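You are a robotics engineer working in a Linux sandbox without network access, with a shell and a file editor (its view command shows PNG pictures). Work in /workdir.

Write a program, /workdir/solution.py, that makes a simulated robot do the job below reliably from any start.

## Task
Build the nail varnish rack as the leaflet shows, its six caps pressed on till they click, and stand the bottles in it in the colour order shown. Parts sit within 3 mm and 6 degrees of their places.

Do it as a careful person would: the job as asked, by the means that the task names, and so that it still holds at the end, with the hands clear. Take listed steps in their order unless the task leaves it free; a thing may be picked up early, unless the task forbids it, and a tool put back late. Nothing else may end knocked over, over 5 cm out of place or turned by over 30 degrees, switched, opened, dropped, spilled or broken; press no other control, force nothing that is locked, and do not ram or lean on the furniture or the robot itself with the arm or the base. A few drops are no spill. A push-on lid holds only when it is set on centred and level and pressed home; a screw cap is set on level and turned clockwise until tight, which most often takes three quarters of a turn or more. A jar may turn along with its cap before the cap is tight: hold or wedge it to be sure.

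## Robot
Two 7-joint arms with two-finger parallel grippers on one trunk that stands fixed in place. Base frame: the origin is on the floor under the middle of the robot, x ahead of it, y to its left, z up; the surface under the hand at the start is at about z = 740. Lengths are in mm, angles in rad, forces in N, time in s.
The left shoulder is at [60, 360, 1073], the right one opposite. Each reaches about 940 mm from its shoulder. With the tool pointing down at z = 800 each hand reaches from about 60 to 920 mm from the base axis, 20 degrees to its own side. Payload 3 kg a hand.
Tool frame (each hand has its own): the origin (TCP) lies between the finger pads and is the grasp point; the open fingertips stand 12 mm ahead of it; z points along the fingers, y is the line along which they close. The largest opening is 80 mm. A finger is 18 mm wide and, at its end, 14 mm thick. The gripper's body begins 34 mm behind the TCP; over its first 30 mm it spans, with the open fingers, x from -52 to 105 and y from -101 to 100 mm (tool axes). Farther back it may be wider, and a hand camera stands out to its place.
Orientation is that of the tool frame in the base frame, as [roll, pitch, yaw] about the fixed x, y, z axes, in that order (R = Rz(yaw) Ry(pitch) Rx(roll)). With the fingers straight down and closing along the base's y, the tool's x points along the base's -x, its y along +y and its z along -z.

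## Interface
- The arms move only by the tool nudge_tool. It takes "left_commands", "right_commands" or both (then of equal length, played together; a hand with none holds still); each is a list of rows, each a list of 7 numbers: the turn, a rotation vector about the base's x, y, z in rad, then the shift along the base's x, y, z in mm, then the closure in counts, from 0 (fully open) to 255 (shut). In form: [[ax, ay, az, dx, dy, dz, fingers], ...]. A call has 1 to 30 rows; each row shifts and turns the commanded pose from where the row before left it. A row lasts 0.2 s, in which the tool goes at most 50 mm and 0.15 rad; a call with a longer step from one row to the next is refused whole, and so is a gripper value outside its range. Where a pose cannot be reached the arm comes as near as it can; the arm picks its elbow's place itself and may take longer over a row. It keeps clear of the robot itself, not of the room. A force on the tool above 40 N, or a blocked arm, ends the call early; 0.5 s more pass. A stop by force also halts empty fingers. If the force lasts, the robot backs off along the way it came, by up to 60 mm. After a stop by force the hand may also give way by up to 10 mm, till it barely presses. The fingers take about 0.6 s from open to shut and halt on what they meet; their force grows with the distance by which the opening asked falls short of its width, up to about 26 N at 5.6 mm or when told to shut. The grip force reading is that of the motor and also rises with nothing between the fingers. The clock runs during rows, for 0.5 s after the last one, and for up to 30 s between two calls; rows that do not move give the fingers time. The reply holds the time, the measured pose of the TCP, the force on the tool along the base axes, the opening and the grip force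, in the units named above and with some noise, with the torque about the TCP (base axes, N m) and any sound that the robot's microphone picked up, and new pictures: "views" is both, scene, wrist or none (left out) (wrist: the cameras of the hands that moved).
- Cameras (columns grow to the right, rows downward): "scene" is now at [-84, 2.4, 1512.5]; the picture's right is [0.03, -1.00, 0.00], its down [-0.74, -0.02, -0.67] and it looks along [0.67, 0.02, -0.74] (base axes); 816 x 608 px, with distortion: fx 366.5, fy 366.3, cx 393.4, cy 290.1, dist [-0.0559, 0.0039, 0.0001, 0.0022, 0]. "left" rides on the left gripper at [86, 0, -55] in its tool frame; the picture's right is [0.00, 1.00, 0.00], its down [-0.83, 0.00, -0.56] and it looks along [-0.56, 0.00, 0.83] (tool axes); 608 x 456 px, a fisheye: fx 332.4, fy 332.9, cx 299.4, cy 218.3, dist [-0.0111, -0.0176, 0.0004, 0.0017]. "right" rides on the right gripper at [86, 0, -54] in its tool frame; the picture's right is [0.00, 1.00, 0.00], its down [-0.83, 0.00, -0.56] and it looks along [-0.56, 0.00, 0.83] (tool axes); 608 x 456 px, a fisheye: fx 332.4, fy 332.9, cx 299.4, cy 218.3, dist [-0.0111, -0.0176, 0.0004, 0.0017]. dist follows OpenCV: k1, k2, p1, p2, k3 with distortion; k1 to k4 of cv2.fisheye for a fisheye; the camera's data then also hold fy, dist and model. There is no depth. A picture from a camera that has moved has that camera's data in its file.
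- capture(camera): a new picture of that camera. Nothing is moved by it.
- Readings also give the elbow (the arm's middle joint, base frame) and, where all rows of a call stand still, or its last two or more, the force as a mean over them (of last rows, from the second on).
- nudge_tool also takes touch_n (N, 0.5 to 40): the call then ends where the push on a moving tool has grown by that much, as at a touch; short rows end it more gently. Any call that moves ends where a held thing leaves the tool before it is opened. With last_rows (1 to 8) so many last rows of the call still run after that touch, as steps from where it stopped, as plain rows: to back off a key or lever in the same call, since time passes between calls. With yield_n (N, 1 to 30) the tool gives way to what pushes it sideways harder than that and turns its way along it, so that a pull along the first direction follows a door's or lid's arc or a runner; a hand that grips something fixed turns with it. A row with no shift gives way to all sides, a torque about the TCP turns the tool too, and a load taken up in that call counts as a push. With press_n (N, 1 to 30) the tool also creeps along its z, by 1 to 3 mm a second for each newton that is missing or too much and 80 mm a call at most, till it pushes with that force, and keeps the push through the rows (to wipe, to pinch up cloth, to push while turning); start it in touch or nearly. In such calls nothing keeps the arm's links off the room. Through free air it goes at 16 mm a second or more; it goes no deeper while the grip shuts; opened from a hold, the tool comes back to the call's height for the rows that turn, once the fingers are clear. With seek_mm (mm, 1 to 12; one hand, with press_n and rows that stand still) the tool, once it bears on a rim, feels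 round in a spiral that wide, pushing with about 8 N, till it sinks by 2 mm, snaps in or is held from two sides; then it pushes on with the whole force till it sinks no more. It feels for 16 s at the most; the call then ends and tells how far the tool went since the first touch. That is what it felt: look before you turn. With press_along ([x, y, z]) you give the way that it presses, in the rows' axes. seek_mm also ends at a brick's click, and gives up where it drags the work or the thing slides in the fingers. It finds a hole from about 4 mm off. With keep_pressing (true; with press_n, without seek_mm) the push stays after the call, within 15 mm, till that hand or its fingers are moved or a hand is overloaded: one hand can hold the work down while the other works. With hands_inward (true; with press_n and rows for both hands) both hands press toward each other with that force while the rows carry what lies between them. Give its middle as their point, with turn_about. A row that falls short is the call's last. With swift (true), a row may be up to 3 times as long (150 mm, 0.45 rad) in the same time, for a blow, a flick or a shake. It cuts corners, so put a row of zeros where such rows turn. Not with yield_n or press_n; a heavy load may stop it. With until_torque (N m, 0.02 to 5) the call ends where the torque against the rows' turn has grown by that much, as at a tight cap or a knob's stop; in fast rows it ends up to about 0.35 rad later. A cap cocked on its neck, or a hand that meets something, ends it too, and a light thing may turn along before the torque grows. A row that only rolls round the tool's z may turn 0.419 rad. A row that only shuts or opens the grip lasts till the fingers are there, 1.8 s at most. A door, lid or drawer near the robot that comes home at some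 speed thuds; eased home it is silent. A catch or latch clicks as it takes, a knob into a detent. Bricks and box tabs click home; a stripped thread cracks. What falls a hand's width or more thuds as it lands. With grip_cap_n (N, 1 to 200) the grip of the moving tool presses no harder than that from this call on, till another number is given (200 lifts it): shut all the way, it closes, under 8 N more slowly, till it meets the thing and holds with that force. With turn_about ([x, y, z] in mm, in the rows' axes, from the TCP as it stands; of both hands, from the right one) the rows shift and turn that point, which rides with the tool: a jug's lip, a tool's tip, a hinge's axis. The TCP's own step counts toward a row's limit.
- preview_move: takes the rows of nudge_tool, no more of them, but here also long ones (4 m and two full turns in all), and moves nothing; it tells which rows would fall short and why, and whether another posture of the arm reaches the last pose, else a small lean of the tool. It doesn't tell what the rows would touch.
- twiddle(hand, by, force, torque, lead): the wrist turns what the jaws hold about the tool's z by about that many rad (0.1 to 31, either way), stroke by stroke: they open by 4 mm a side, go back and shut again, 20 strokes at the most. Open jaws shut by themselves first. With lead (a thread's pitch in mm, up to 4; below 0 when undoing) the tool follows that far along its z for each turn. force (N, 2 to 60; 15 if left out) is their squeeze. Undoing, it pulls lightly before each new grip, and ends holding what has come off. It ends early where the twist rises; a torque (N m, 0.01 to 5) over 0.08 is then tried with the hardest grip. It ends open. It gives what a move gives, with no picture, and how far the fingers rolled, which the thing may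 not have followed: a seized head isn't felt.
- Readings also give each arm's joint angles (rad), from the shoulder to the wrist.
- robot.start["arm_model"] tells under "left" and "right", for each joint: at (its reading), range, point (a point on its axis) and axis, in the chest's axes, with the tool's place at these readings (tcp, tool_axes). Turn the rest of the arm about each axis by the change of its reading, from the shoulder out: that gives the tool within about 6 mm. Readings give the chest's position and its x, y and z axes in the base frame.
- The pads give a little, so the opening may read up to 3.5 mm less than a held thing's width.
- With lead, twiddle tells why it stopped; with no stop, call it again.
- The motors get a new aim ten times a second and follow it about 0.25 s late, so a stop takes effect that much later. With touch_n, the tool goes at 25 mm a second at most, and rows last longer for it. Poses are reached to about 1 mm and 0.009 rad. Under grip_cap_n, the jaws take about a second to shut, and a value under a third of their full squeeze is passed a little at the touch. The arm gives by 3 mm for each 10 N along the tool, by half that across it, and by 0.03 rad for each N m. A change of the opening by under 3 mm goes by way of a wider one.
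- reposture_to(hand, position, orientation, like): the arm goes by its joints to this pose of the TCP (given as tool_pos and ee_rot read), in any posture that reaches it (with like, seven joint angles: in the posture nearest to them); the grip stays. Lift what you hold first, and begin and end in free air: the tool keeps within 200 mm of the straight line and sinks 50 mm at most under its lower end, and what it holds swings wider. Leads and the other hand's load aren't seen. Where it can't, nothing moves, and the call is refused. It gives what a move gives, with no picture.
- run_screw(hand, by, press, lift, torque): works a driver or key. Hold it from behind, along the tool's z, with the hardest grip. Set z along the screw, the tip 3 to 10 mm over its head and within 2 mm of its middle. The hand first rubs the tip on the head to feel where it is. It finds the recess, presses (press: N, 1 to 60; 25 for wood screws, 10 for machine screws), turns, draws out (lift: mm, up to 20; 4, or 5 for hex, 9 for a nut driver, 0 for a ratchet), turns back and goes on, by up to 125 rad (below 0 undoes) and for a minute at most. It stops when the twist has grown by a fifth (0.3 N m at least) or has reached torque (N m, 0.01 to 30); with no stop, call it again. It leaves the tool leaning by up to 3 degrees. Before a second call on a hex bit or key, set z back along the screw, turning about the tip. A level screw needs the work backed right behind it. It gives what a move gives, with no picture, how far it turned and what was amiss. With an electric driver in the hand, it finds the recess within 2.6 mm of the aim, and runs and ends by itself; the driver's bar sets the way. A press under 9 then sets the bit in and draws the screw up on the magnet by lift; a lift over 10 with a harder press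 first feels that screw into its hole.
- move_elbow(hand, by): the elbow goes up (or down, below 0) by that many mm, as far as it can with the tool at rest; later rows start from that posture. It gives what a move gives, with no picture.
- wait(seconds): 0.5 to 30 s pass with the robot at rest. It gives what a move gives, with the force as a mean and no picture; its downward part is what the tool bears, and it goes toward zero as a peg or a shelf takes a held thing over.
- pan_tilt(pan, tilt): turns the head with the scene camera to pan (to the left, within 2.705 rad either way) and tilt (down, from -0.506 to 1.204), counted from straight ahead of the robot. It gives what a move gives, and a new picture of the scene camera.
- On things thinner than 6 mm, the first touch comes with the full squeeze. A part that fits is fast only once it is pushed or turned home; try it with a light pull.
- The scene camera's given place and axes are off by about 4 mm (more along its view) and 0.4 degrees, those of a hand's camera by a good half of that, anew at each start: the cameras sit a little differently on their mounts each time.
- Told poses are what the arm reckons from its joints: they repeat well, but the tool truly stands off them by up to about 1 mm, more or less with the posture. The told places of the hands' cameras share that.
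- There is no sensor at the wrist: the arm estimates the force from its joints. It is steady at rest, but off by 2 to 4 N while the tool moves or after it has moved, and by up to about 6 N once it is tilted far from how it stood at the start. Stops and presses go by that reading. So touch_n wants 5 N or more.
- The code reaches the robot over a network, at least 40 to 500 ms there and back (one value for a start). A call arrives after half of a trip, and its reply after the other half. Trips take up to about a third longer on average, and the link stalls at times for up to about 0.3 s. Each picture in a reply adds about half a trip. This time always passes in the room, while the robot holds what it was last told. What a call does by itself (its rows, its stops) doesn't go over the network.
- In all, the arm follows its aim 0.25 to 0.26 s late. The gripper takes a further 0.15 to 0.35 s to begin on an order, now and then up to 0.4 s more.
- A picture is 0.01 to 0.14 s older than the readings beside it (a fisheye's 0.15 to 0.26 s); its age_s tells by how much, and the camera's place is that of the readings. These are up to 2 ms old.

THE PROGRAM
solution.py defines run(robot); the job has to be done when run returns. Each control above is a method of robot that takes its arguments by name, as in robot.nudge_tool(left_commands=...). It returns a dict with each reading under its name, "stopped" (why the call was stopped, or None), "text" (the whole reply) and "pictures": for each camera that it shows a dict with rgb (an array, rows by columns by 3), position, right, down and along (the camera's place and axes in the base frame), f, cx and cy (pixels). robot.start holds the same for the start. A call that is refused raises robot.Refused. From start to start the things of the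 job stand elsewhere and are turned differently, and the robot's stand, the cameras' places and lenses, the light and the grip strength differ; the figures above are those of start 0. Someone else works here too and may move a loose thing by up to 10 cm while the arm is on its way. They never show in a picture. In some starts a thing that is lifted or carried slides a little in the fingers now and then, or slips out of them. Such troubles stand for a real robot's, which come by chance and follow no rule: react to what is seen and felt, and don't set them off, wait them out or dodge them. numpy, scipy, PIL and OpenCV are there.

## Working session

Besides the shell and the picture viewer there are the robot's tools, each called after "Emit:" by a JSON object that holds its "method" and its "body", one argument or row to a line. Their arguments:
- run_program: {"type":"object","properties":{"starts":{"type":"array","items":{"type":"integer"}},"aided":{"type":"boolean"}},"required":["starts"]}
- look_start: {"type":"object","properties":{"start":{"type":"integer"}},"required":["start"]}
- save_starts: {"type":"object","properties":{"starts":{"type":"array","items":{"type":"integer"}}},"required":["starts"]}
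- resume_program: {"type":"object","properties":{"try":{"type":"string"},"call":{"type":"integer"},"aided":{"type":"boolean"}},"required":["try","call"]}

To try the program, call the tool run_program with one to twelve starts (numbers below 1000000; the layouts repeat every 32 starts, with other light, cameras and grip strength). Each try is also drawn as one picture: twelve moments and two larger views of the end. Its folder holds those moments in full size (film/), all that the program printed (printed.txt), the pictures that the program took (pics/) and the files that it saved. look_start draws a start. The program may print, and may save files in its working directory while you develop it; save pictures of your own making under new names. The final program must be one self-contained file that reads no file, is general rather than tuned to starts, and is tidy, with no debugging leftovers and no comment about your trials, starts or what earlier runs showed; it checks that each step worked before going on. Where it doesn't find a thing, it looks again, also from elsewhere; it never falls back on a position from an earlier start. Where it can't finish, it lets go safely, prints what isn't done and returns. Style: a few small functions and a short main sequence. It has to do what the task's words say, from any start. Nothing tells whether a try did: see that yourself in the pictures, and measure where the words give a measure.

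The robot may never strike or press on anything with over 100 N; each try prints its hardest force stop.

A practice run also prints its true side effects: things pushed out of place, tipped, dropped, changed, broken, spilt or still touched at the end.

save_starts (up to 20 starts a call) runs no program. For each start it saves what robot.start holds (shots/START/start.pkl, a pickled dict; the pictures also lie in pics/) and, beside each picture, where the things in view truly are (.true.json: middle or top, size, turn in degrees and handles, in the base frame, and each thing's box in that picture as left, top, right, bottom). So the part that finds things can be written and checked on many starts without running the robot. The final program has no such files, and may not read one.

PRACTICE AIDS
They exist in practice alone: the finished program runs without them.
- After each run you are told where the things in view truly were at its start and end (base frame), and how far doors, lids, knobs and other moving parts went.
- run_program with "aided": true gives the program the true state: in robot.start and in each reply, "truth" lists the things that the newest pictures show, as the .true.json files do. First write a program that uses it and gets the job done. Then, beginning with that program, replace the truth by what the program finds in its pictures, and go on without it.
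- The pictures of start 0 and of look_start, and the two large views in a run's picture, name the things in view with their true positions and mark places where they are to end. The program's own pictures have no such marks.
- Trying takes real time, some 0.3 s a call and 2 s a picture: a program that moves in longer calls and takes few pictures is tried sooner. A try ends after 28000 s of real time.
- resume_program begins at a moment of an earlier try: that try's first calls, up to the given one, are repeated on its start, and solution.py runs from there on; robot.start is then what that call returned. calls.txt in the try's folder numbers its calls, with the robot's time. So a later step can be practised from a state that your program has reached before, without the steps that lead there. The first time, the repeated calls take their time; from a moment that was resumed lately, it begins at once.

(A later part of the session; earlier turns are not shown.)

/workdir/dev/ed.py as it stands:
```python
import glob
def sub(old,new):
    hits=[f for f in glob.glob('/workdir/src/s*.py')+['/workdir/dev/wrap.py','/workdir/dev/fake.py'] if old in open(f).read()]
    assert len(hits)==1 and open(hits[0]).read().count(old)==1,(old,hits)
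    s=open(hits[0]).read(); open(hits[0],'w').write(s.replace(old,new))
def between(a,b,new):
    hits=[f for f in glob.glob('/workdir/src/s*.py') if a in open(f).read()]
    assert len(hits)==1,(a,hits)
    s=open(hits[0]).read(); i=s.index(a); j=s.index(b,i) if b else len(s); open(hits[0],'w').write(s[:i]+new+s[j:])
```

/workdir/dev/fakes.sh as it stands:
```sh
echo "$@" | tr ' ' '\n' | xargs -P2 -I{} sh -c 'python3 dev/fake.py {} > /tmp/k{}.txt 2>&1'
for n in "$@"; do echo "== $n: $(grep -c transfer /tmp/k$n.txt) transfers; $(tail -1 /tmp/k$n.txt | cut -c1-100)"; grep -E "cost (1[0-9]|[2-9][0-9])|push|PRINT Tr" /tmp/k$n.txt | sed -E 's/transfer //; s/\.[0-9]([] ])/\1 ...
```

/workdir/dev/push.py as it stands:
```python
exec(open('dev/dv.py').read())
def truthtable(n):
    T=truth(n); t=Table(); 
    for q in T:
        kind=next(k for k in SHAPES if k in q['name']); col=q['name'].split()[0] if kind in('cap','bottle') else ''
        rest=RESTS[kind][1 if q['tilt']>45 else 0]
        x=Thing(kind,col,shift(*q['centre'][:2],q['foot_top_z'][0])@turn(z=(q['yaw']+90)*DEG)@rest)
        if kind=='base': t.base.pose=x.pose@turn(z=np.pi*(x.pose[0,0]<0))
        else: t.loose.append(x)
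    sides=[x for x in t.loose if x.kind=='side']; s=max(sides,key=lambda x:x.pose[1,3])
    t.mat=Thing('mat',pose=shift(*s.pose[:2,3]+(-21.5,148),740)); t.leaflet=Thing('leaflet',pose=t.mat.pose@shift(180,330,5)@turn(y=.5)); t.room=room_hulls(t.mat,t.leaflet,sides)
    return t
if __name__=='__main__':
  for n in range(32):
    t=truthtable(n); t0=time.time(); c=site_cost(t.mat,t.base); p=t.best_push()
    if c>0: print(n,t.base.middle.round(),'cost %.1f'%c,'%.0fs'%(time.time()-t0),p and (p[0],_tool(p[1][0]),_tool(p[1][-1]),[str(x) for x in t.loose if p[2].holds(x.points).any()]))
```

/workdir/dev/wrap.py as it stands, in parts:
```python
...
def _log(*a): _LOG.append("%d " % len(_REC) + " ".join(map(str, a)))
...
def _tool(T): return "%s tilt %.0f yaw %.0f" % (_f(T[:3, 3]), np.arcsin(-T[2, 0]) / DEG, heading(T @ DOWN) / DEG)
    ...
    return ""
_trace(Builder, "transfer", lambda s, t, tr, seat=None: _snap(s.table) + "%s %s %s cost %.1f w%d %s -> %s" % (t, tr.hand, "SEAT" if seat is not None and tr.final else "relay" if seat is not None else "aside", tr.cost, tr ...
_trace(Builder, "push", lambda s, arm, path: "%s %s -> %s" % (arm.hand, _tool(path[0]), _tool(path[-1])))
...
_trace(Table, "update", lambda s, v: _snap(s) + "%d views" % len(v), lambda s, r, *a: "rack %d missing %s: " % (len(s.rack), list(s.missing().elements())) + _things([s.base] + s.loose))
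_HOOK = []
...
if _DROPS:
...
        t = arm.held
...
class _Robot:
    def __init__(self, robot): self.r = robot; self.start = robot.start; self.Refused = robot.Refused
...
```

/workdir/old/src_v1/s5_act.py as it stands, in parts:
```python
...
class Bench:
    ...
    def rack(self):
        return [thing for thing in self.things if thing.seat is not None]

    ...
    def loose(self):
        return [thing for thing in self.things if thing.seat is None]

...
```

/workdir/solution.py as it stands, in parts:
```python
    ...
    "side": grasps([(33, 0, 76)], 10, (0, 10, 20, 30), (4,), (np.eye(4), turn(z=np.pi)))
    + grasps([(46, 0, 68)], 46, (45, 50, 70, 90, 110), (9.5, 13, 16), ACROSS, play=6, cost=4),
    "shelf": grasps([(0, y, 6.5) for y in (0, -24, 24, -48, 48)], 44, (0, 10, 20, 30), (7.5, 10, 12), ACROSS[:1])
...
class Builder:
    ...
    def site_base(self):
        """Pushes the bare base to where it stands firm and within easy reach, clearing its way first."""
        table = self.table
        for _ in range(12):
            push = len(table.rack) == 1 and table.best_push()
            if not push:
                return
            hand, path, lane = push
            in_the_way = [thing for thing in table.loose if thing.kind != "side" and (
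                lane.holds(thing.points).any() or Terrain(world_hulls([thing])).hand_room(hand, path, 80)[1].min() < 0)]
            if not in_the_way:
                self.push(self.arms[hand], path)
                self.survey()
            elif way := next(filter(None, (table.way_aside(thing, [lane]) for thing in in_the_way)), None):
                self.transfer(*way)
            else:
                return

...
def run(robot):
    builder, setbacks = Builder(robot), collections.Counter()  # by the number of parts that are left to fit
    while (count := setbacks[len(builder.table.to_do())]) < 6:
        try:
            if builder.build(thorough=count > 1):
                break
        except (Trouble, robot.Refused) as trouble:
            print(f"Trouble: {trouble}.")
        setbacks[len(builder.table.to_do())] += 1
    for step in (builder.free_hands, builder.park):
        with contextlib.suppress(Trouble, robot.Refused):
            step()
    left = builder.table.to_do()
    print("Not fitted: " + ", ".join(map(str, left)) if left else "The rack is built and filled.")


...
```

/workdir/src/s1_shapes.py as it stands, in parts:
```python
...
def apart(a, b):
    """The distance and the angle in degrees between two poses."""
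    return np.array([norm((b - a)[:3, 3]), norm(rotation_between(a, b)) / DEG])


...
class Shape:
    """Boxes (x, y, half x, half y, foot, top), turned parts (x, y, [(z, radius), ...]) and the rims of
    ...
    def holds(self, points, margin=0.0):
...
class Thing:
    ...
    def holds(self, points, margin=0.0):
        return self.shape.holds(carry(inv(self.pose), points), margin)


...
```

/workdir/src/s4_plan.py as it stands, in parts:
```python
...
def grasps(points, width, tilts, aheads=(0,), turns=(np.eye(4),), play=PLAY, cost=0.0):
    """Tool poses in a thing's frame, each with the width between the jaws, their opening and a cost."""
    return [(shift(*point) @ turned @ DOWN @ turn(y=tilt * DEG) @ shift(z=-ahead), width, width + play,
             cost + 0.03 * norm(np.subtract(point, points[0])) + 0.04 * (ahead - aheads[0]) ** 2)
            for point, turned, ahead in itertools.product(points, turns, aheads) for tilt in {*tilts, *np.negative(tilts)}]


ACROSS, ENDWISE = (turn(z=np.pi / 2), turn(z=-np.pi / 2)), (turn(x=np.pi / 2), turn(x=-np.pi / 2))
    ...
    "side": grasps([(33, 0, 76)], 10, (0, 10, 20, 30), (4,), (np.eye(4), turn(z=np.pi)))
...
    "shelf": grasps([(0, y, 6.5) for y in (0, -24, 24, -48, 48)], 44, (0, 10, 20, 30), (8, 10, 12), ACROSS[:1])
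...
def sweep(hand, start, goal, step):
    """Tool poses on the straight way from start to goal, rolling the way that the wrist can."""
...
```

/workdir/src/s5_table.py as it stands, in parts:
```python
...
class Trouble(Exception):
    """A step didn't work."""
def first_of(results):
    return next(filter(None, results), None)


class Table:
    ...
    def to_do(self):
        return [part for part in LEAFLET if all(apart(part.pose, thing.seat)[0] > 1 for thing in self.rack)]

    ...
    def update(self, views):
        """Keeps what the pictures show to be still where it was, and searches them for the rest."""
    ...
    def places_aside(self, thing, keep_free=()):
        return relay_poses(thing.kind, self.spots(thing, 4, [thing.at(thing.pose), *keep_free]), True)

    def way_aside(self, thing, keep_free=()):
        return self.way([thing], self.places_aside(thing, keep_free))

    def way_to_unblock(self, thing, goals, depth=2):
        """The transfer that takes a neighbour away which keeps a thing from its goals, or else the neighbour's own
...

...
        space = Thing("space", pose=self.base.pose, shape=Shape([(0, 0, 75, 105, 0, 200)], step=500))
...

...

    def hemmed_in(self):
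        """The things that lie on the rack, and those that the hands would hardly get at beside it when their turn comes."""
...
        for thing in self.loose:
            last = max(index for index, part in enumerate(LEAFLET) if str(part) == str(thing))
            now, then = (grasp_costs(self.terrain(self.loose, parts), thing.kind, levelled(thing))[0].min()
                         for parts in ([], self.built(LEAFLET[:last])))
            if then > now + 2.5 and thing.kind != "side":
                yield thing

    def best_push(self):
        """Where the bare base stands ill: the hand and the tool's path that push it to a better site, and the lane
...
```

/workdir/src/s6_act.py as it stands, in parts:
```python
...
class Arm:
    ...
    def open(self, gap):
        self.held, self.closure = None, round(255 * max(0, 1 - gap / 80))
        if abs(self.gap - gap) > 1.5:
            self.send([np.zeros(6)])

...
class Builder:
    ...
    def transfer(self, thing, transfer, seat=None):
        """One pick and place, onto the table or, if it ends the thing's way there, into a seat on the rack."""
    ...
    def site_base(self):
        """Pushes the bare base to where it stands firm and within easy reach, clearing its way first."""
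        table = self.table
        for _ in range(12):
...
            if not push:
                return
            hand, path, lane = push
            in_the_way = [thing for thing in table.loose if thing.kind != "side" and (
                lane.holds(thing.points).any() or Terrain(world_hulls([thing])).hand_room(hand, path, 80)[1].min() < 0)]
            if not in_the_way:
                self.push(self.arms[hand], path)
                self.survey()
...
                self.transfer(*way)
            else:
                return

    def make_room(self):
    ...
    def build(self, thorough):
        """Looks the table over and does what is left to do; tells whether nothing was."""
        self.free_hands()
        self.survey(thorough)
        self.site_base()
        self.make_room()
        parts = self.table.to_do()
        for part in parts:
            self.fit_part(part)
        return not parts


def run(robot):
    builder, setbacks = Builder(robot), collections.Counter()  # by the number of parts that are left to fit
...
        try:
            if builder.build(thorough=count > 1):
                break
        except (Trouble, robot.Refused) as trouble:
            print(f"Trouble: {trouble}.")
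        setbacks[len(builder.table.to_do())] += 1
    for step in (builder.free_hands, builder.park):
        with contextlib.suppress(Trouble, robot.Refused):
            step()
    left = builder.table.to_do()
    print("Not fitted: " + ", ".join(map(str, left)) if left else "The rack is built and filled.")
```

```bash
cd /workdir && cat > /tmp/e.py <<'E'
exec(open('dev/ed.py').read())
sub('''    + grasps([(46, 0, 68)], 46, (45, 50, 70, 90, 110), (9.5, 13, 16), ACROSS, play=6, cost=4),''',
'''    + grasps([(46, 0, 68), (46, 0, 64)], 46, (45, 50, 70, 90, 110, 120), (10, 13, 16, 18), ACROSS, play=6, cost=4)
    + grasps([(-14, 0, 27)], 54, (0, 20), (10, 13), ENDWISE, play=8, cost=5),''')
between("    def hemmed_in(self):","        for thing in self.loose:\n            last",'''    def litter(self):
        """The loose things on the rack."""
        space = Thing("space", pose=self.base.pose, shape=Shape([(0, 0, 75, 105, 0, 200)], step=500))
        return [thing for thing in self.loose if space.holds(thing.points).any()]

    def traps_litter(self):
        """Tells whether parts that can be lifted off again keep the hands from something on the rack."""
        parts = list(itertools.takewhile(lambda part: part.kind not in ("cap", "base"), self.rack[::-1]))
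        return parts and any(self.way([thing], self.places_aside(thing), parts) for thing in self.litter())

    def hemmed_in(self):
        """The things that lie on the rack, and those that the hands would hardly get at beside it when their turn comes."""
        yield from self.litter()
''')
sub('''        for _ in range(8):
            way = first_of(table.way_aside(thing) or table.way_to_unblock(thing, table.places_aside(thing)) for thing in table.hemmed_in())
            if not way:
                return
            self.transfer(*way)
''','''        for _ in range(12):
            ways = (table.way_aside(thing) or table.way_to_unblock(thing, table.places_aside(thing)) for thing in table.hemmed_in())
            if way := first_of(ways):
                self.transfer(*way)
            elif table.traps_litter():
                table.loose.append(table.rack.pop())
            else:
                return
''')
sub('''        parts = self.table.to_do()
        self.site_base()
        self.make_room()
''','''        self.site_base()
        self.make_room()
        parts = self.table.to_do()
''')
sub('''    while (count := setbacks[len(builder.table.to_do())]) < 6:''','''    while (count := setbacks[len(builder.table.to_do())]) < 6 and sum(setbacks.values()) < 25:''')
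sub('''push = len(table.rack) == 1 and table.best_push()''','''push = len(table.rack) == 1 and not table.litter() and table.best_push()''')
sub('''_HOOK = []
''','''_HOOK = []
_DROPS = None
if _DROPS:
    _swing = Arm.swing; _seen = collections.Counter(); _plan = {}
    def _dropping(arm, goal):
        t = arm.held
        if not _plan:
            rnd = np.random.default_rng(int(abs(sum(arm.robot.start["left_tool_pos"])) * 10))
            _plan.update({k: (rnd.integers(1, n + 1), rnd.uniform(0.1, 1)) for k, n in _DROPS.items()})
        if t and apart(arm.pose, goal)[0] > 40:
            _seen[t.kind] += 1
            if t.kind in _plan and _seen[t.kind] == _plan[t.kind][0]:
                way = sweep(arm.hand, arm.pose, goal, 10); _swing(arm, way[int(_plan[t.kind][1] * len(way))]); _log("DROP", t, _tool(arm.pose))
                arm.open(arm.gap + 10); raise Trouble("TEST drop " + str(t))
        _swing(arm, goal)
    Arm.swing = _dropping
''')
E
python3 /tmp/e.py; f(){ sed -E 's/transfer //; s/\.[0-9]([] ])/\1/g; s/ bottle//' | cut -c1-130; }; (python3 dev/fake.py 108 | f > /tmp/a.txt) & python3 dev/fake.py 015_start110 29 | f | grep -E "yellow|blue|rack|cpu"; wait; head -9 /tmp/a.txt
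```

```text
The rack is built and filled.
real 42 cpu 42
261 yellow right relay cost 23 w30 [862 -187 765] tilt -15 yaw 178 -> [441 16 766] tilt -15 yaw 135
278 yellow right SEAT cost 11 w18 [475 -17 760] tilt -45 yaw -45 -> [645 -28 848] tilt 45 yaw 120
330 blue right relay cost 17 w30 [868 -135 756] tilt -15 yaw 176 -> [442 -114 756] tilt -15 yaw 135
347 blue right SEAT cost 10 w18 [475 -147 760] tilt -45 yaw -45 -> [691 -28 875] tilt 45 yaw 120
The rack is built and filled.
real 34 cpu 34
0 side left aside cost 23 w46 [724 159 772] tilt -30 yaw -87 -> [357 8 756] tilt -30 yaw 45
20 side left relay cost 17 w46 [342 -6 756] tilt -45 yaw -135 -> [579 -139 825] tilt 45 yaw -135
188 gold cap left SEAT cost 6 w16 [830 67 756] tilt -10 yaw 165 -> [736 65 868] tilt -10 yaw 5
206 red right SEAT cost 4 w18 [834 -236 796] tilt 10 yaw 15 -> [631 192 843] tilt 10 yaw 95
226 orange right SEAT cost 4 w18 [845 -56 797] tilt -20 yaw -165 -> [635 144 843] tilt -20 yaw -55
266 green left SEAT cost 9 w18 [899 95 804] tilt -30 yaw 165 -> [681 195 878] tilt -30 yaw -10
287 teal right SEAT cost 4 w18 [616 -370 796] tilt 10 yaw -0 -> [681 148 871] tilt 10 yaw 50
```

```bash
cd /workdir && cat build.sh && wc -l src/*.py && ls runs | tail -30
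```

```text
#!/bin/bash
# ./build.sh -> dev build (with logging); ./build.sh final -> clean build
cd /workdir
python3 - "$1" <<'P'
import glob,sys
s="\n\n\n".join(open(f).read().strip("\n") for f in sorted(glob.glob('src/s*.py')))+"\n"
if sys.argv[1]=='final': s="".join(l for l in s.splitlines(True) if '# DEV' not in l)
else: s='import os; os.environ["OPENBLAS_NUM_THREADS"]="1"\n'+s+open('dev/wrap.py').read()
open('solution.py','w').write(s); compile(s,'solution.py','exec'); print(s.count("\n"),'lines')
P
  221 src/s1_shapes.py
  224 src/s2_vision.py
  216 src/s3_find.py
  252 src/s4_plan.py
  145 src/s5_table.py
  403 src/s6_act.py
 1461 total
011_start64
011_start72
011_start73
011_start84
011_start85
011_start87
011_start88
011_start93
012_start72
013_start72
014_start102
014_start114
014_start117
014_start119
014_start120
014_start125
014_start96
014_start99
015_start100
015_start106
015_start108
015_start109
015_start110
015_start112
015_start113
015_start115
015_start121
015_start123
015_start149
015_start157
```

```bash
cd /workdir && cat dev/wrap.py && cat dev/s.sh && cat dev/p.sh && cat dev/first.py
```

```text
# ================= dev harness
import pickle as _pk, sys as _sys, time as _time, traceback as _tb
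np.set_printoptions(precision=1, suppress=True, linewidth=200)
_LOG = []; _REC = []; _run = run; _BENCH = []; _STATES = {}
def _vec(T): return np.r_[T[:3, 3], Rotation.from_matrix(T[:3, :3]).as_rotvec() / DEG]
def _f(a): return "[" + " ".join("%.1f" % x for x in a) + "]"
def _log(*a): _LOG.append("%d " % len(_REC) + " ".join(map(str, a)))
_print = print
def print(*a): _log("PRINT", *a); _print("call", len(_REC), *a)
_refit = refit
def _truth():
    for _, _, r in _REC[::-1][:1]:
        t = r.get("truth")
        if t: return t["things"] if isinstance(t, dict) else t
    return []
def _err(t):
    c = [q for q in _truth() if t.kind in q["name"] and (t.kind != "bottle" or t.colour in q["name"])]
    if not c: return ""
    q = min(c, key=lambda q: norm(q["centre"] - t.middle))
    if t.kind == "cap" and norm(q["centre"] - t.middle) > 25: return ""
    return "ERR %s T%.0f%s" % (_f(t.middle - q["centre"]), q["tilt"], "" if t.colour else " yaw %+.1f" % ((heading(t.pose) / DEG - q["yaw"]) % 180 - 90))
def _tilt(t): return np.arccos(np.clip(t.pose[2, 2], -1, 1)) / DEG
def refit(things, views, others, spread, frame=None, guesses=()):
    t = things[0]; before = t.pose; m0 = t.middle; share = t.share = _refit(things, views, others, spread, frame, guesses)
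    who = _sys._getframe(1).f_code.co_name
    if who == "refit_resting": who = _sys._getframe(2).f_code.co_name
    if who not in ("locate", "find_leaflet"):
        R = frame[:3, :3] if frame is not None else np.eye(3)
        _log("  fit", who, t, len(things), "share %.2f" % share, _f((t.middle - m0) @ R), _f(rotation_between(before, t.pose) @ R / DEG), "at", _f(t.pose[:3, 3]), "T%.0f" % _tilt(t), _err(t))
    return share
def _trace(cls, name, before=None, after=None):
    old = getattr(cls, name)
    def new(self, *a, **k):
        if before: _log(name, before(self, *a, **k))
        r = old(self, *a, **k)
        if after: _log("  " + name, after(self, r, *a, **k))
        return r
    setattr(cls, name, new)
def _tool(T): return "%s tilt %.0f yaw %.0f" % (_f(T[:3, 3]), np.arcsin(-T[2, 0]) / DEG, heading(T @ DOWN) / DEG)
def _things(ts): return "; ".join("%s %s%s %.2f" % (t.colour or t.kind, ",".join("%.0f" % x for x in t.middle), " T%.0f" % _tilt(t) if _tilt(t) > 1.5 else "", getattr(t, "share", 0)) for t in ts)
def _snap(t):
    if t.leaflet: _STATES[len(_REC)] = ([(x.kind, x.colour, x.pose, x.seat) for x in t.known], t.room, list(t.shunned))
    return ""
_trace(Builder, "transfer", lambda s, t, tr, seat=None: _snap(s.table) + "%s %s %s cost %.1f w%d %s -> %s" % (t, tr.hand, "SEAT" if seat is not None and tr.final else "relay" if seat is not None else "aside", tr.cost, tr.width, _tool(t.pose @ tr.grasp), _tool(tr.target @ tr.grasp)))
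_trace(Builder, "push", lambda s, arm, path: "%s %s -> %s" % (arm.hand, _tool(path[0]), _tool(path[-1])))
_trace(Arm, "lower", None, lambda arm, r, target, *a: "short %.1f off %s F %s gap %.1f" % (r, _f((arm.held.pose - target)[:2, 3]), _f(arm.reply[arm.hand + "_contact_force"]), arm.gap))
_trace(Builder, "build", lambda s, **k: _BENCH.append(s) or "")
_trace(Table, "update", lambda s, v: _snap(s) + "%d views" % len(v), lambda s, r, *a: "rack %d missing %s: " % (len(s.rack), list(s.missing().elements())) + _things([s.base] + s.loose))
_HOOK = []
_DROPS = None
if _DROPS:
    _swing = Arm.swing; _seen = collections.Counter(); _plan = {}
    def _dropping(arm, goal):
        t = arm.held
        if not _plan:
            rnd = np.random.default_rng(int(abs(sum(arm.robot.start["left_tool_pos"])) * 10))
            _plan.update({k: (rnd.integers(1, n + 1), rnd.uniform(0.1, 1)) for k, n in _DROPS.items()})
        if t and apart(arm.pose, goal)[0] > 40:
            _seen[t.kind] += 1
            if t.kind in _plan and _seen[t.kind] == _plan[t.kind][0]:
                way = sweep(arm.hand, arm.pose, goal, 10); _swing(arm, way[int(_plan[t.kind][1] * len(way))]); _log("DROP", t, _tool(arm.pose))
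                arm.open(arm.gap + 10); raise Trouble("TEST drop " + str(t))
        _swing(arm, goal)
    Arm.swing = _dropping
class _Robot:
    def __init__(self, robot): self.r = robot; self.start = robot.start; self.Refused = robot.Refused
    def __getattr__(self, name):
        def call(**k):
            try: r = getattr(self.r, name)(**k)
            except self.Refused as e: _log("REFUSED", name, k.get("position"), str(e)[:200]); raise
            _REC.append((name, k, {**r, "pictures": {c: {**p, "rgb": None} for c, p in (r.get("pictures") or {}).items()}}))
            odd = [l[:150] for l in r["text"].split("\n") if not l.startswith(("left_", "right_", "chest", "head", "time", "left joints", "right joints")) and l.strip()]
            odd = ["touch" if "changed by as much as was asked" in l else l for l in odd]
            if odd and name != "capture": _log("    >", *odd)
            return r
        return call
def run(robot):
    t0 = _time.time()
    try: _run(_Robot(robot))
    except Exception: print(_tb.format_exc()[-900:])
    if getattr(robot, "replay", 0) != 1:
        _snap(_BENCH[0].table)
        _pk.dump(({**robot.start, "pictures": {}}, _REC), open("rec.pkl", "wb")); open("log.txt", "w").write("\n".join(_LOG) + "\n"); _pk.dump(_STATES, open("states.pkl", "wb"))
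    _print("real %.0f" % (_time.time() - t0), "cpu %.0f" % _time.process_time())
# s.sh RUN a b
echo "== $1"; awk -v a=$2 -v b=$3 '$1>=a && $1<=b' runs/$1/log.txt | grep -v "update rack" | sed -E 's/ +/ /g; s/gold //; s/share //; s/-0\.0/0/g; s/ 0\.0/ 0/g' | cut -c1-${W:-170}
O=0 S=2 python3 "$@" > /tmp/o0.txt 2>&1 & O=1 S=2 python3 "$@" > /tmp/o1.txt 2>&1; wait; cat /tmp/o0.txt /tmp/o1.txt
# first survey on saved pictures
exec(open('dev/dv.py').read())
for run in (sys.argv[1:] or ["008_start%d"%n for n in (33,38,40,42,45,50,55,57)]+["011_start%d"%n for n in (84,85,64,73,87,88)])[int(os.environ.get("O",0))::int(os.environ.get("S",1))]:
    views=oldviews(run) if run<'009' else [v for n,v in runviews(run)[0].items() if v.hand][:8]
    n=int(run.split('start')[1]); T=truth(n%32); t=Table(); t0=time.time(); t.update(views)
    print(run,'%.0fs'%(time.time()-t0),'missing',list(t.missing().elements()),'leaflet',(t.leaflet.pose-t.mat.pose)[:2,3].round(),' '.join('%s %.2f%s'%(x.colour or x.kind,x.share,' '+compare(x,T) if '!!' in compare(x,T) else '') for x in t.known[1:]))
    pickle.dump(([(x.kind,x.colour,x.pose,x.seat) for x in t.known],t.room),open(f'tables/{n%32}.pkl','wb'))
```

```bash
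cd /workdir && cat src/s6_act.py
```

```text
# ---------------------------------------------------------------- moving

class Arm:
    def __init__(self, robot, hand):
        self.robot, self.hand, self.reply = robot, hand, robot.start
        self.mount, self.closure = None, 0
        self.held, self.hold, self.width = None, None, 0  # a thing, its pose in the tool frame and its width

    @property
    def pose(self):
        pose = shift(*self.reply[f"{self.hand}_tool_pos"])
        pose[:3, :3] = Rotation.from_euler("xyz", self.reply[f"{self.hand}_ee_rot"]).as_matrix()
        return pose

    @property
    def gap(self):
        return self.reply[f"{self.hand}_finger_gap"]

    def heed(self, reply, feeling=False):
        """Takes in the reply to a move; tells whether the move ran to its end."""
        self.reply = reply
        if self.held:
            self.held.pose = self.pose @ self.hold
            if self.gap < 0.6 * self.width:
                thing, self.held = self.held, None
                raise Trouble(f"the {thing} slipped out of the fingers")
        if reply["stopped"] and not feeling:
            raise Trouble(f"the {self.hand} arm was {reply['stopped']}")
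        return not reply["stopped"]

    def send(self, steps, **touch):
        """Plays steps (turn and shift); tells whether they all ran."""
        rows = [[*map(float, step), self.closure] for step in steps]
        return all(self.heed(self.robot.nudge_tool(**{f"{self.hand}_commands": rows[first:first + 30]}, **touch), bool(touch))
                   for first in range(0, len(rows), 30))

    def move(self, *poses, step=35, **touch):
        """Goes straight through poses, slowly on the way down. The arm sets its aim in whole millimetres."""
        steps, here = [], self.pose
        for goal in poses:
            way = (goal - here)[:3, 3]
            for pose in sweep(self.hand, here, shift(*way.round() - way) @ goal, min(step, 25) if way[2] < 0 else step):
                steps.append(np.r_[rotation_between(here, pose), (pose - here)[:3, 3]])
                here = pose
            steps += [np.zeros(6)] * int(norm(way) > 12)
        return self.send(steps, **touch)

    def swing(self, goal):
        """Travels by the joints, in short legs. That keeps the elbow on top; in rows it would wander toward the wall."""
        way = sweep(self.hand, self.pose, goal, 20)
        for leg in np.array_split(way, (len(way) + 8) // 9):
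            pose, joints = leg[-1], posture(self.hand, leg)[1][-1]
            joints[::2] *= -np.sign(SHOULDERS[self.hand][1])
            try:
                self.heed(self.robot.reposture_to(hand=self.hand, position=pose[:3, 3].tolist(), like=joints.tolist(),
                                                  orientation=Rotation.from_matrix(pose[:3, :3]).as_euler("xyz").tolist()))
            except self.robot.Refused:
                self.move(pose)

    def go(self, goal):
        for tolerance in ((0.6, 0.5), (1.5, 2)):
            if (apart(self.pose, goal) > tolerance).any():
                self.move(goal)
        if apart(self.pose, goal).max() > 5:
            raise Trouble(f"the {self.hand} arm fell short")

    def feel(self, pose, force=7):
        """Creeps down to a pose till something is touched; tells how far above it the tool stopped."""
        self.move(pose, step=3, touch_n=force)
        return self.pose[2, 3] - pose[2, 3]

    def open(self, gap):
        self.held, self.closure = None, round(255 * max(0, 1 - gap / 80))
        if abs(self.gap - gap) > 1.5:
            self.send([np.zeros(6)])

    def rise(self, height, step=8):
        self.move(shift(z=height) @ self.pose, step=step)

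    def let_go(self, play=PLAY):
        self.open(self.gap + play)
        self.rise(60, 15)

    def lower(self, target, deeper):
        """Lowers the held thing straight onto its target; tells how far above it the thing stopped."""
        way = (target - self.held.pose)[:3, 3]
        if abs(way[:2]).max() > 0.55:
            self.move(shift(*way[:2]) @ self.pose)
        self.feel(shift(z=way[2] - deeper) @ self.pose, 6)
        return self.held.pose[2, 3] - target[2, 3]

    def click(self):
        """Presses the held cap down till it is heard to snap."""
        for _ in range(10):
            if "snap" in self.reply["text"]:
                return
            if self.reply[f"{self.hand}_contact_force"][2] > 24:
                break
            self.send([(0, 0, 0, 0, 0, -2)])
        raise Trouble("the cap didn't click")

    def look(self):
        picture = self.robot.capture(camera=self.hand)["pictures"][self.hand]
        hand = Thing("hand", pose=self.pose, shape=hand_shape(round(self.gap)))
        return View(picture, self.pose @ (MOUNT if self.mount is None else self.mount), hand)


# ---------------------------------------------------------------- the job

DEPTHS = {"side": SLOT_TOP - PLATE, "shelf": PIN, "cap": PIN - SHELF_TOP, "bottle": SHELF_TOP - WELL_FLOOR}  # of the joints
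TOURS = (((-250, 380, 15, 0), (-250, 130, 15, 0), (28, 130, 0, 0), (28, 380, 0, 0)),  # ahead of the mat's middle, aside, tilt, yaw
         ((-230, 260, 30, 0), (-110, 20, 10, 0), (90, 60, -10, -90), (120, 270, -5, -90), (60, 330, 0, 90), (-120, 330, 0, 90)))
ATTITUDES = np.array([turn(z=yaw * DEG) @ DOWN @ turn(y=tilt * DEG) for yaw in range(0, 360, 30) for tilt in range(-45, 46, 3)])
SLIDES = [shift(x, 0, z) for x, z in ((7, 0), (-7, 0), (0, 7), (0, 14))] + [turn(y=tilt * DEG) for tilt in (-30, -15, 15, 30)]


class Builder:
    def __init__(self, robot):
        self.robot, self.table = robot, Table()
        self.arms = {hand: Arm(robot, hand) for hand in HANDS}

    # ---- getting about

    def fly(self, arm, goal):
        load = carry(inv(arm.pose), arm.held.points) if arm.held else np.zeros((0, 3))
        top, *bends = route(self.table.terrain([arm.held]), arm.hand, arm.pose, goal, arm.gap, load)
        if apart(arm.pose, top)[0] > 1:
            arm.move(top)
        for pose in bends:
            arm.swing(pose)
        if apart(arm.pose, goal).max() > 2:
            arm.go(goal)

    def park(self, but=None):
        for hand, arm in self.arms.items():
            if arm is not but and apart(arm.pose, PARKS[hand])[0] > 20:
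                self.fly(arm, PARKS[hand])

    def travel(self, arm, goal):
        self.park(but=arm)
        self.fly(arm, goal)

    # ---- looking

    def tour(self, arm, lookouts):
        """Pictures of the table from those of the lookouts that the hand reaches."""
        side, views = np.sign(SHOULDERS[arm.hand][1]), []
        middle = self.table.mat.pose[:2, 3] if self.table.mat else AHEAD
        for x, y, tilt, yaw in lookouts:
            pose = shift(*middle) @ shift(x, side * y, TABLE_Z + 250) @ turn(y=tilt * DEG) @ turn(z=side * yaw * DEG) @ DOWN
            if np.isfinite(posture(arm.hand, pose[None])[2]):
                self.travel(arm, pose)
                arm.open(80)
                views.append(arm.look())
        if arm.mount is None:
            arm.mount = camera_mount(views)
            for view in views:
                view.pose = view.hand.pose @ arm.mount
        return views

    def survey(self, thorough=False):
        """Looks the table over, from further places too if asked to or where something is missing."""
        views = []
        if not self.table.mat:
            self.park()
            self.table.mat = find_mat([View(self.robot.capture(camera="scene")["pictures"]["scene"])])
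        for lookouts in TOURS:
            if not views or thorough or self.table.missing():
                views += [view for arm in self.arms.values() for view in self.tour(arm, lookouts)]
                self.table.update(views)

    def examine(self, arm, thing):
        """Finds a thing's exact pose from close by."""
        table = self.table
        thing.views = [arm.look(), *thing.views[:2]]
        share = refit_resting([thing], thing.views, table.known, table.mat, slack(table.mat, thing))
        if thing.kind == "cap":
            refit_resting([thing], thing.views[:1], table.known, table.mat, (2, 2, 0.3, 12, 12, 12), thing.pose @ CAP_TUMBLES)
        elif share < SURE and not thing.colour:
            refit_resting([thing], thing.views, table.known, table.mat, LEANING)
        if refit([thing], thing.views[:1], table.known, (2, 2, 0.1, 0.05, 0.05, 2)) < 0.38:
            table.loose.remove(thing)
            raise Trouble(f"the {thing} isn't where it was")

    def inspect(self, thing):
        """Examines a thing from wherever that is easiest."""
        tools, terrain = shift(*thing.middle + 70 * UP) @ ATTITUDES, self.table.terrain()
        hand, costs = min(((hand, terrain.cost(hand, tools, 80)) for hand in HANDS), key=lambda pair: pair[1].min())
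        if np.isfinite(costs).any():
            self.travel(self.arms[hand], tools[np.argmin(costs)])
            self.arms[hand].open(80)
            self.examine(self.arms[hand], thing)

    def check_hold(self, arm, view):
        """Finds how the held thing sits in the fingers."""
        thing = arm.held
        guesses = {"cap": thing.pose @ CAP_TUMBLES, "shelf": [thing.pose @ shift(y=y) for y in range(-96, 97, 12)]}.get(thing.kind, [])
        share = refit([thing], [view], self.table.known, (2, 0.2, 2, 0.5, 4, 0.5), arm.pose, [*arm.pose @ SLIDES @ arm.hold, *guesses])
        if share < 0.35:
            raise Trouble(f"the {thing} has shifted in the fingers")
        arm.hold = inv(arm.pose) @ thing.pose

    def check_seat(self, arm, thing, seat):
        """Makes sure that a part sits in its place, and counts it to the rack. A cap has told so by its click."""
        table, views, pitch = self.table, [arm.look()], 2 * np.pi / SYMMETRY[thing.kind]
        seat = seat @ turn(z=pitch * round(heading(inv(table.base.pose @ seat) @ thing.pose) / pitch))
        thing.pose = table.base.pose @ seat
        refit([thing, *table.rack], views, table.known, (1.5, 1.5, 0.3, 0.02, 0.02, 1))
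        if thing.kind != "cap" and (refit([thing], views, table.known, (1, 1, 1, 1, 1, 1)) < 0.3
                                    or (apart(thing.pose, table.base.pose @ seat) > (3, 6)).any()):
            raise Trouble(f"the {thing} doesn't sit right")
        thing.seat, thing.pose = seat, table.base.pose @ seat
        table.loose.remove(thing)
        table.rack.append(thing)

    # ---- handling

    @contextlib.contextmanager
    def trying(self, tool):
        """Shuns a tool pose from now on if there is trouble in the block."""
        self.table.shunned.append(tool)
        yield
        self.table.shunned.pop()

    def pick(self, arm, thing, transfer):
        """Takes hold of a thing; tells whether the grasp still suited it after a closer look."""
        planned = thing.pose @ transfer.grasp
        height = max(55, 15 - self.table.terrain().hand_room(arm.hand, planned[None], 80)[2, 0])
        with self.trying(planned):
            self.travel(arm, shift(z=height) @ planned)
            arm.open(80)
            self.examine(arm, thing)
            tool = thing.pose @ transfer.grasp
            if apart(planned, tool)[1] > 6 or not self.table.terrain([thing]).admits(arm.hand, tool, transfer.gap, 1):
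                return False
            arm.open(transfer.gap)
            arm.go(shift(z=height) @ tool)
            if arm.feel(tool) > 3:
                raise Trouble(f"the fingers met something on the way to the {thing}")
            arm.open(0)
            if not -3.5 < arm.gap - transfer.width < 2.5:
                raise Trouble(f"the fingers missed the {thing}")
        miss = inv(arm.pose) @ tool
        arm.hold = shift(miss[0, 3], 0, miss[2, 3]) @ turn(y=miss[0, 2]) @ inv(transfer.grasp)
        arm.held, arm.width, thing.views = thing, transfer.width, []
        arm.rise(15)
        return True

    def aim(self, arm, target, height, on_rack):
        """Brings the held thing over its target, going by pictures of both; gives the target as it was seen."""
        table, thing, seat = self.table, arm.held, inv(self.table.base.pose) @ target
        self.travel(arm, shift(z=height) @ target @ inv(arm.hold))
        for _ in range(4):
            view = arm.look()
            self.check_hold(arm, view)
            if on_rack:
                if refit(table.rack, [view], table.known, (2, 2, 0.3, 0.02, 0.02, 1), shift(*target[:3, 3])) < 0.33:
                    raise Trouble("the rack isn't where it was")
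                target = table.base.pose @ seat
            tool, before = target @ inv(arm.hold), thing.pose
            if not table.terrain([thing]).admits(arm.hand, tool, arm.gap, 3):
                raise Trouble(f"the {thing} can't be set down as it is held")
            arm.go(shift(z=height) @ tool)
            if apart(before, thing.pose).max() < 4:
                break
        return target

    def insert(self, arm, target):
        """Sets the held part into its joint. Where it lands on the rim, it is tried nearby, above all along the
        camera's line of sight."""
        thing, seat = arm.held, inv(self.table.base.pose) @ target
        for aside in ((0, 0), (0, 0), (1.8, 0), (-1.8, 0), (3.5, 0), (0, 1.6), (0, -1.6), (-3.5, 0)):
            target = self.aim(arm, self.table.base.pose @ seat, DEPTHS[thing.kind] + 15, True)
            if arm.lower(shift(*arm.pose[:2, :2] @ aside) @ target, 1.5) < 4.5:
                return arm.click() if thing.kind == "cap" else None
            arm.rise(15)
        raise Trouble(f"the {thing} won't go in")

    def transfer(self, thing, transfer, seat=None):
        """One pick and place, onto the table or, if it ends the thing's way there, into a seat on the rack."""
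        arm, seating = self.arms[transfer.hand], seat is not None and transfer.final
        if not self.pick(arm, thing, transfer):
            return
        with self.trying(transfer.target @ transfer.grasp):
            if seating:
                self.insert(arm, transfer.target)
            else:
                arm.lower(self.aim(arm, transfer.target, 20, False), 0.5)
        arm.let_go(transfer.gap - transfer.width + 1)
        if seating:
            self.check_seat(arm, thing, seat)
        else:
            thing.pose = settled(self.table.mat, thing)
            self.examine(arm, thing)

    def push(self, arm, path):
        """Pushes the base along a path."""
        base = self.table.base
        self.travel(arm, shift(z=40) @ path[0])
        arm.open(80)
        if arm.feel(path[0]) > 3 or not arm.move(*path[1:], step=4, touch_n=30):
            raise Trouble("the base is stuck")
        base.pose = settled(self.table.mat, base.at(shift(*(path[-1] - path[1])[:2, 3]) @ base.pose))
        arm.move(path[-2], step=5)
        arm.let_go()

    def put_down(self, arm):
        """Lowers the held thing onto a free spot, as level as the hand can hold it there; failing that, where it is."""
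        table, thing = self.table, arm.held
        turned = [thing.at(attitude @ arm.hold) for attitude in ATTITUDES]
        lifts = np.array([shift(*-held.middle[:2], 10 - held.points[:, 2].min()) for held in turned])
        leans = np.array([min(norm((rest - held.pose)[2, :3]) for rest in RESTS[thing.kind]) for held in turned])
        tools = np.reshape([spot @ lifts @ ATTITUDES for spot in table.spots(thing, 5)], (-1, 4, 4))
        costs = table.terrain([thing]).cost(arm.hand, tools, arm.gap + PLAY) + np.resize(20 * leans, len(tools))
        arm.rise(15)
        if np.isfinite(costs).any():
            self.travel(arm, shift(z=20) @ tools[np.argmin(costs)])
        arm.feel(shift(z=TABLE_Z - 10 - thing.points[:, 2].min()) @ arm.pose, 6)

    def free_hands(self):
        for arm in self.arms.values():
            if arm.held:
                self.put_down(arm)
            if arm.pose[2, 3] < TABLE_Z + 220:
                arm.let_go()

    # ---- deciding

    def site_base(self):
        """Pushes the bare base to where it stands firm and within easy reach, clearing its way first."""
        table = self.table
        for _ in range(12):
            push = len(table.rack) == 1 and not table.litter() and table.best_push()
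            if not push:
                return
            hand, path, lane = push
            in_the_way = [thing for thing in table.loose if thing.kind != "side" and (
                lane.holds(thing.points).any() or Terrain(world_hulls([thing])).hand_room(hand, path, 80)[1].min() < 0)]
            if not in_the_way:
                self.push(self.arms[hand], path)
                self.survey()
            elif way := first_of(table.way_aside(thing, [lane]) for thing in in_the_way):
                self.transfer(*way)
            else:
                return

    def make_room(self):
        table = self.table
        for _ in range(12):
            ways = (table.way_aside(thing) or table.way_to_unblock(thing, table.places_aside(thing)) for thing in table.hemmed_in())
            if way := first_of(ways):
                self.transfer(*way)
            elif table.traps_litter():
                table.loose.append(table.rack.pop())
            else:
                return

    def fit_part(self, part):
        """Brings a part into its place, with as many changes of grip and neighbours moved as that takes."""
        table = self.table
        remedies = [self.inspect, table.overlook_neighbours]
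        for _ in range(12):
            things, goals = [thing for thing in table.loose if str(thing) == str(part)], [table.base.pose @ part.pose]
            if not things:
                raise Trouble(f"no {part} is in sight")
            if way := table.way(things, goals):
                self.transfer(*way, part.pose)
            elif way := table.way_to_unblock(things[0], goals):
                self.transfer(*way)
            elif remedies:
                remedies.pop(0)(things[0])
            else:
                break
            if part not in table.to_do():
                return
        raise Trouble(f"there is no way to fit the {part}")

    def build(self, thorough):
        """Looks the table over and does what is left to do; tells whether nothing was."""
        self.free_hands()
        self.survey(thorough)
        self.site_base()
        self.make_room()
        parts = self.table.to_do()
        for part in parts:
            self.fit_part(part)
        return not parts


def run(robot):
    builder, setbacks = Builder(robot), collections.Counter()  # by the number of parts that are left to fit
    while (count := setbacks[len(builder.table.to_do())]) < 6 and sum(setbacks.values()) < 25:
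        try:
            if builder.build(thorough=count > 1):
                break
        except (Trouble, robot.Refused) as trouble:
            print(f"Trouble: {trouble}.")
        setbacks[len(builder.table.to_do())] += 1
    for step in (builder.free_hands, builder.park):
        with contextlib.suppress(Trouble, robot.Refused):
            step()
    left = builder.table.to_do()
    print("Not fitted: " + ", ".join(map(str, left)) if left else "The rack is built and filled.")
```

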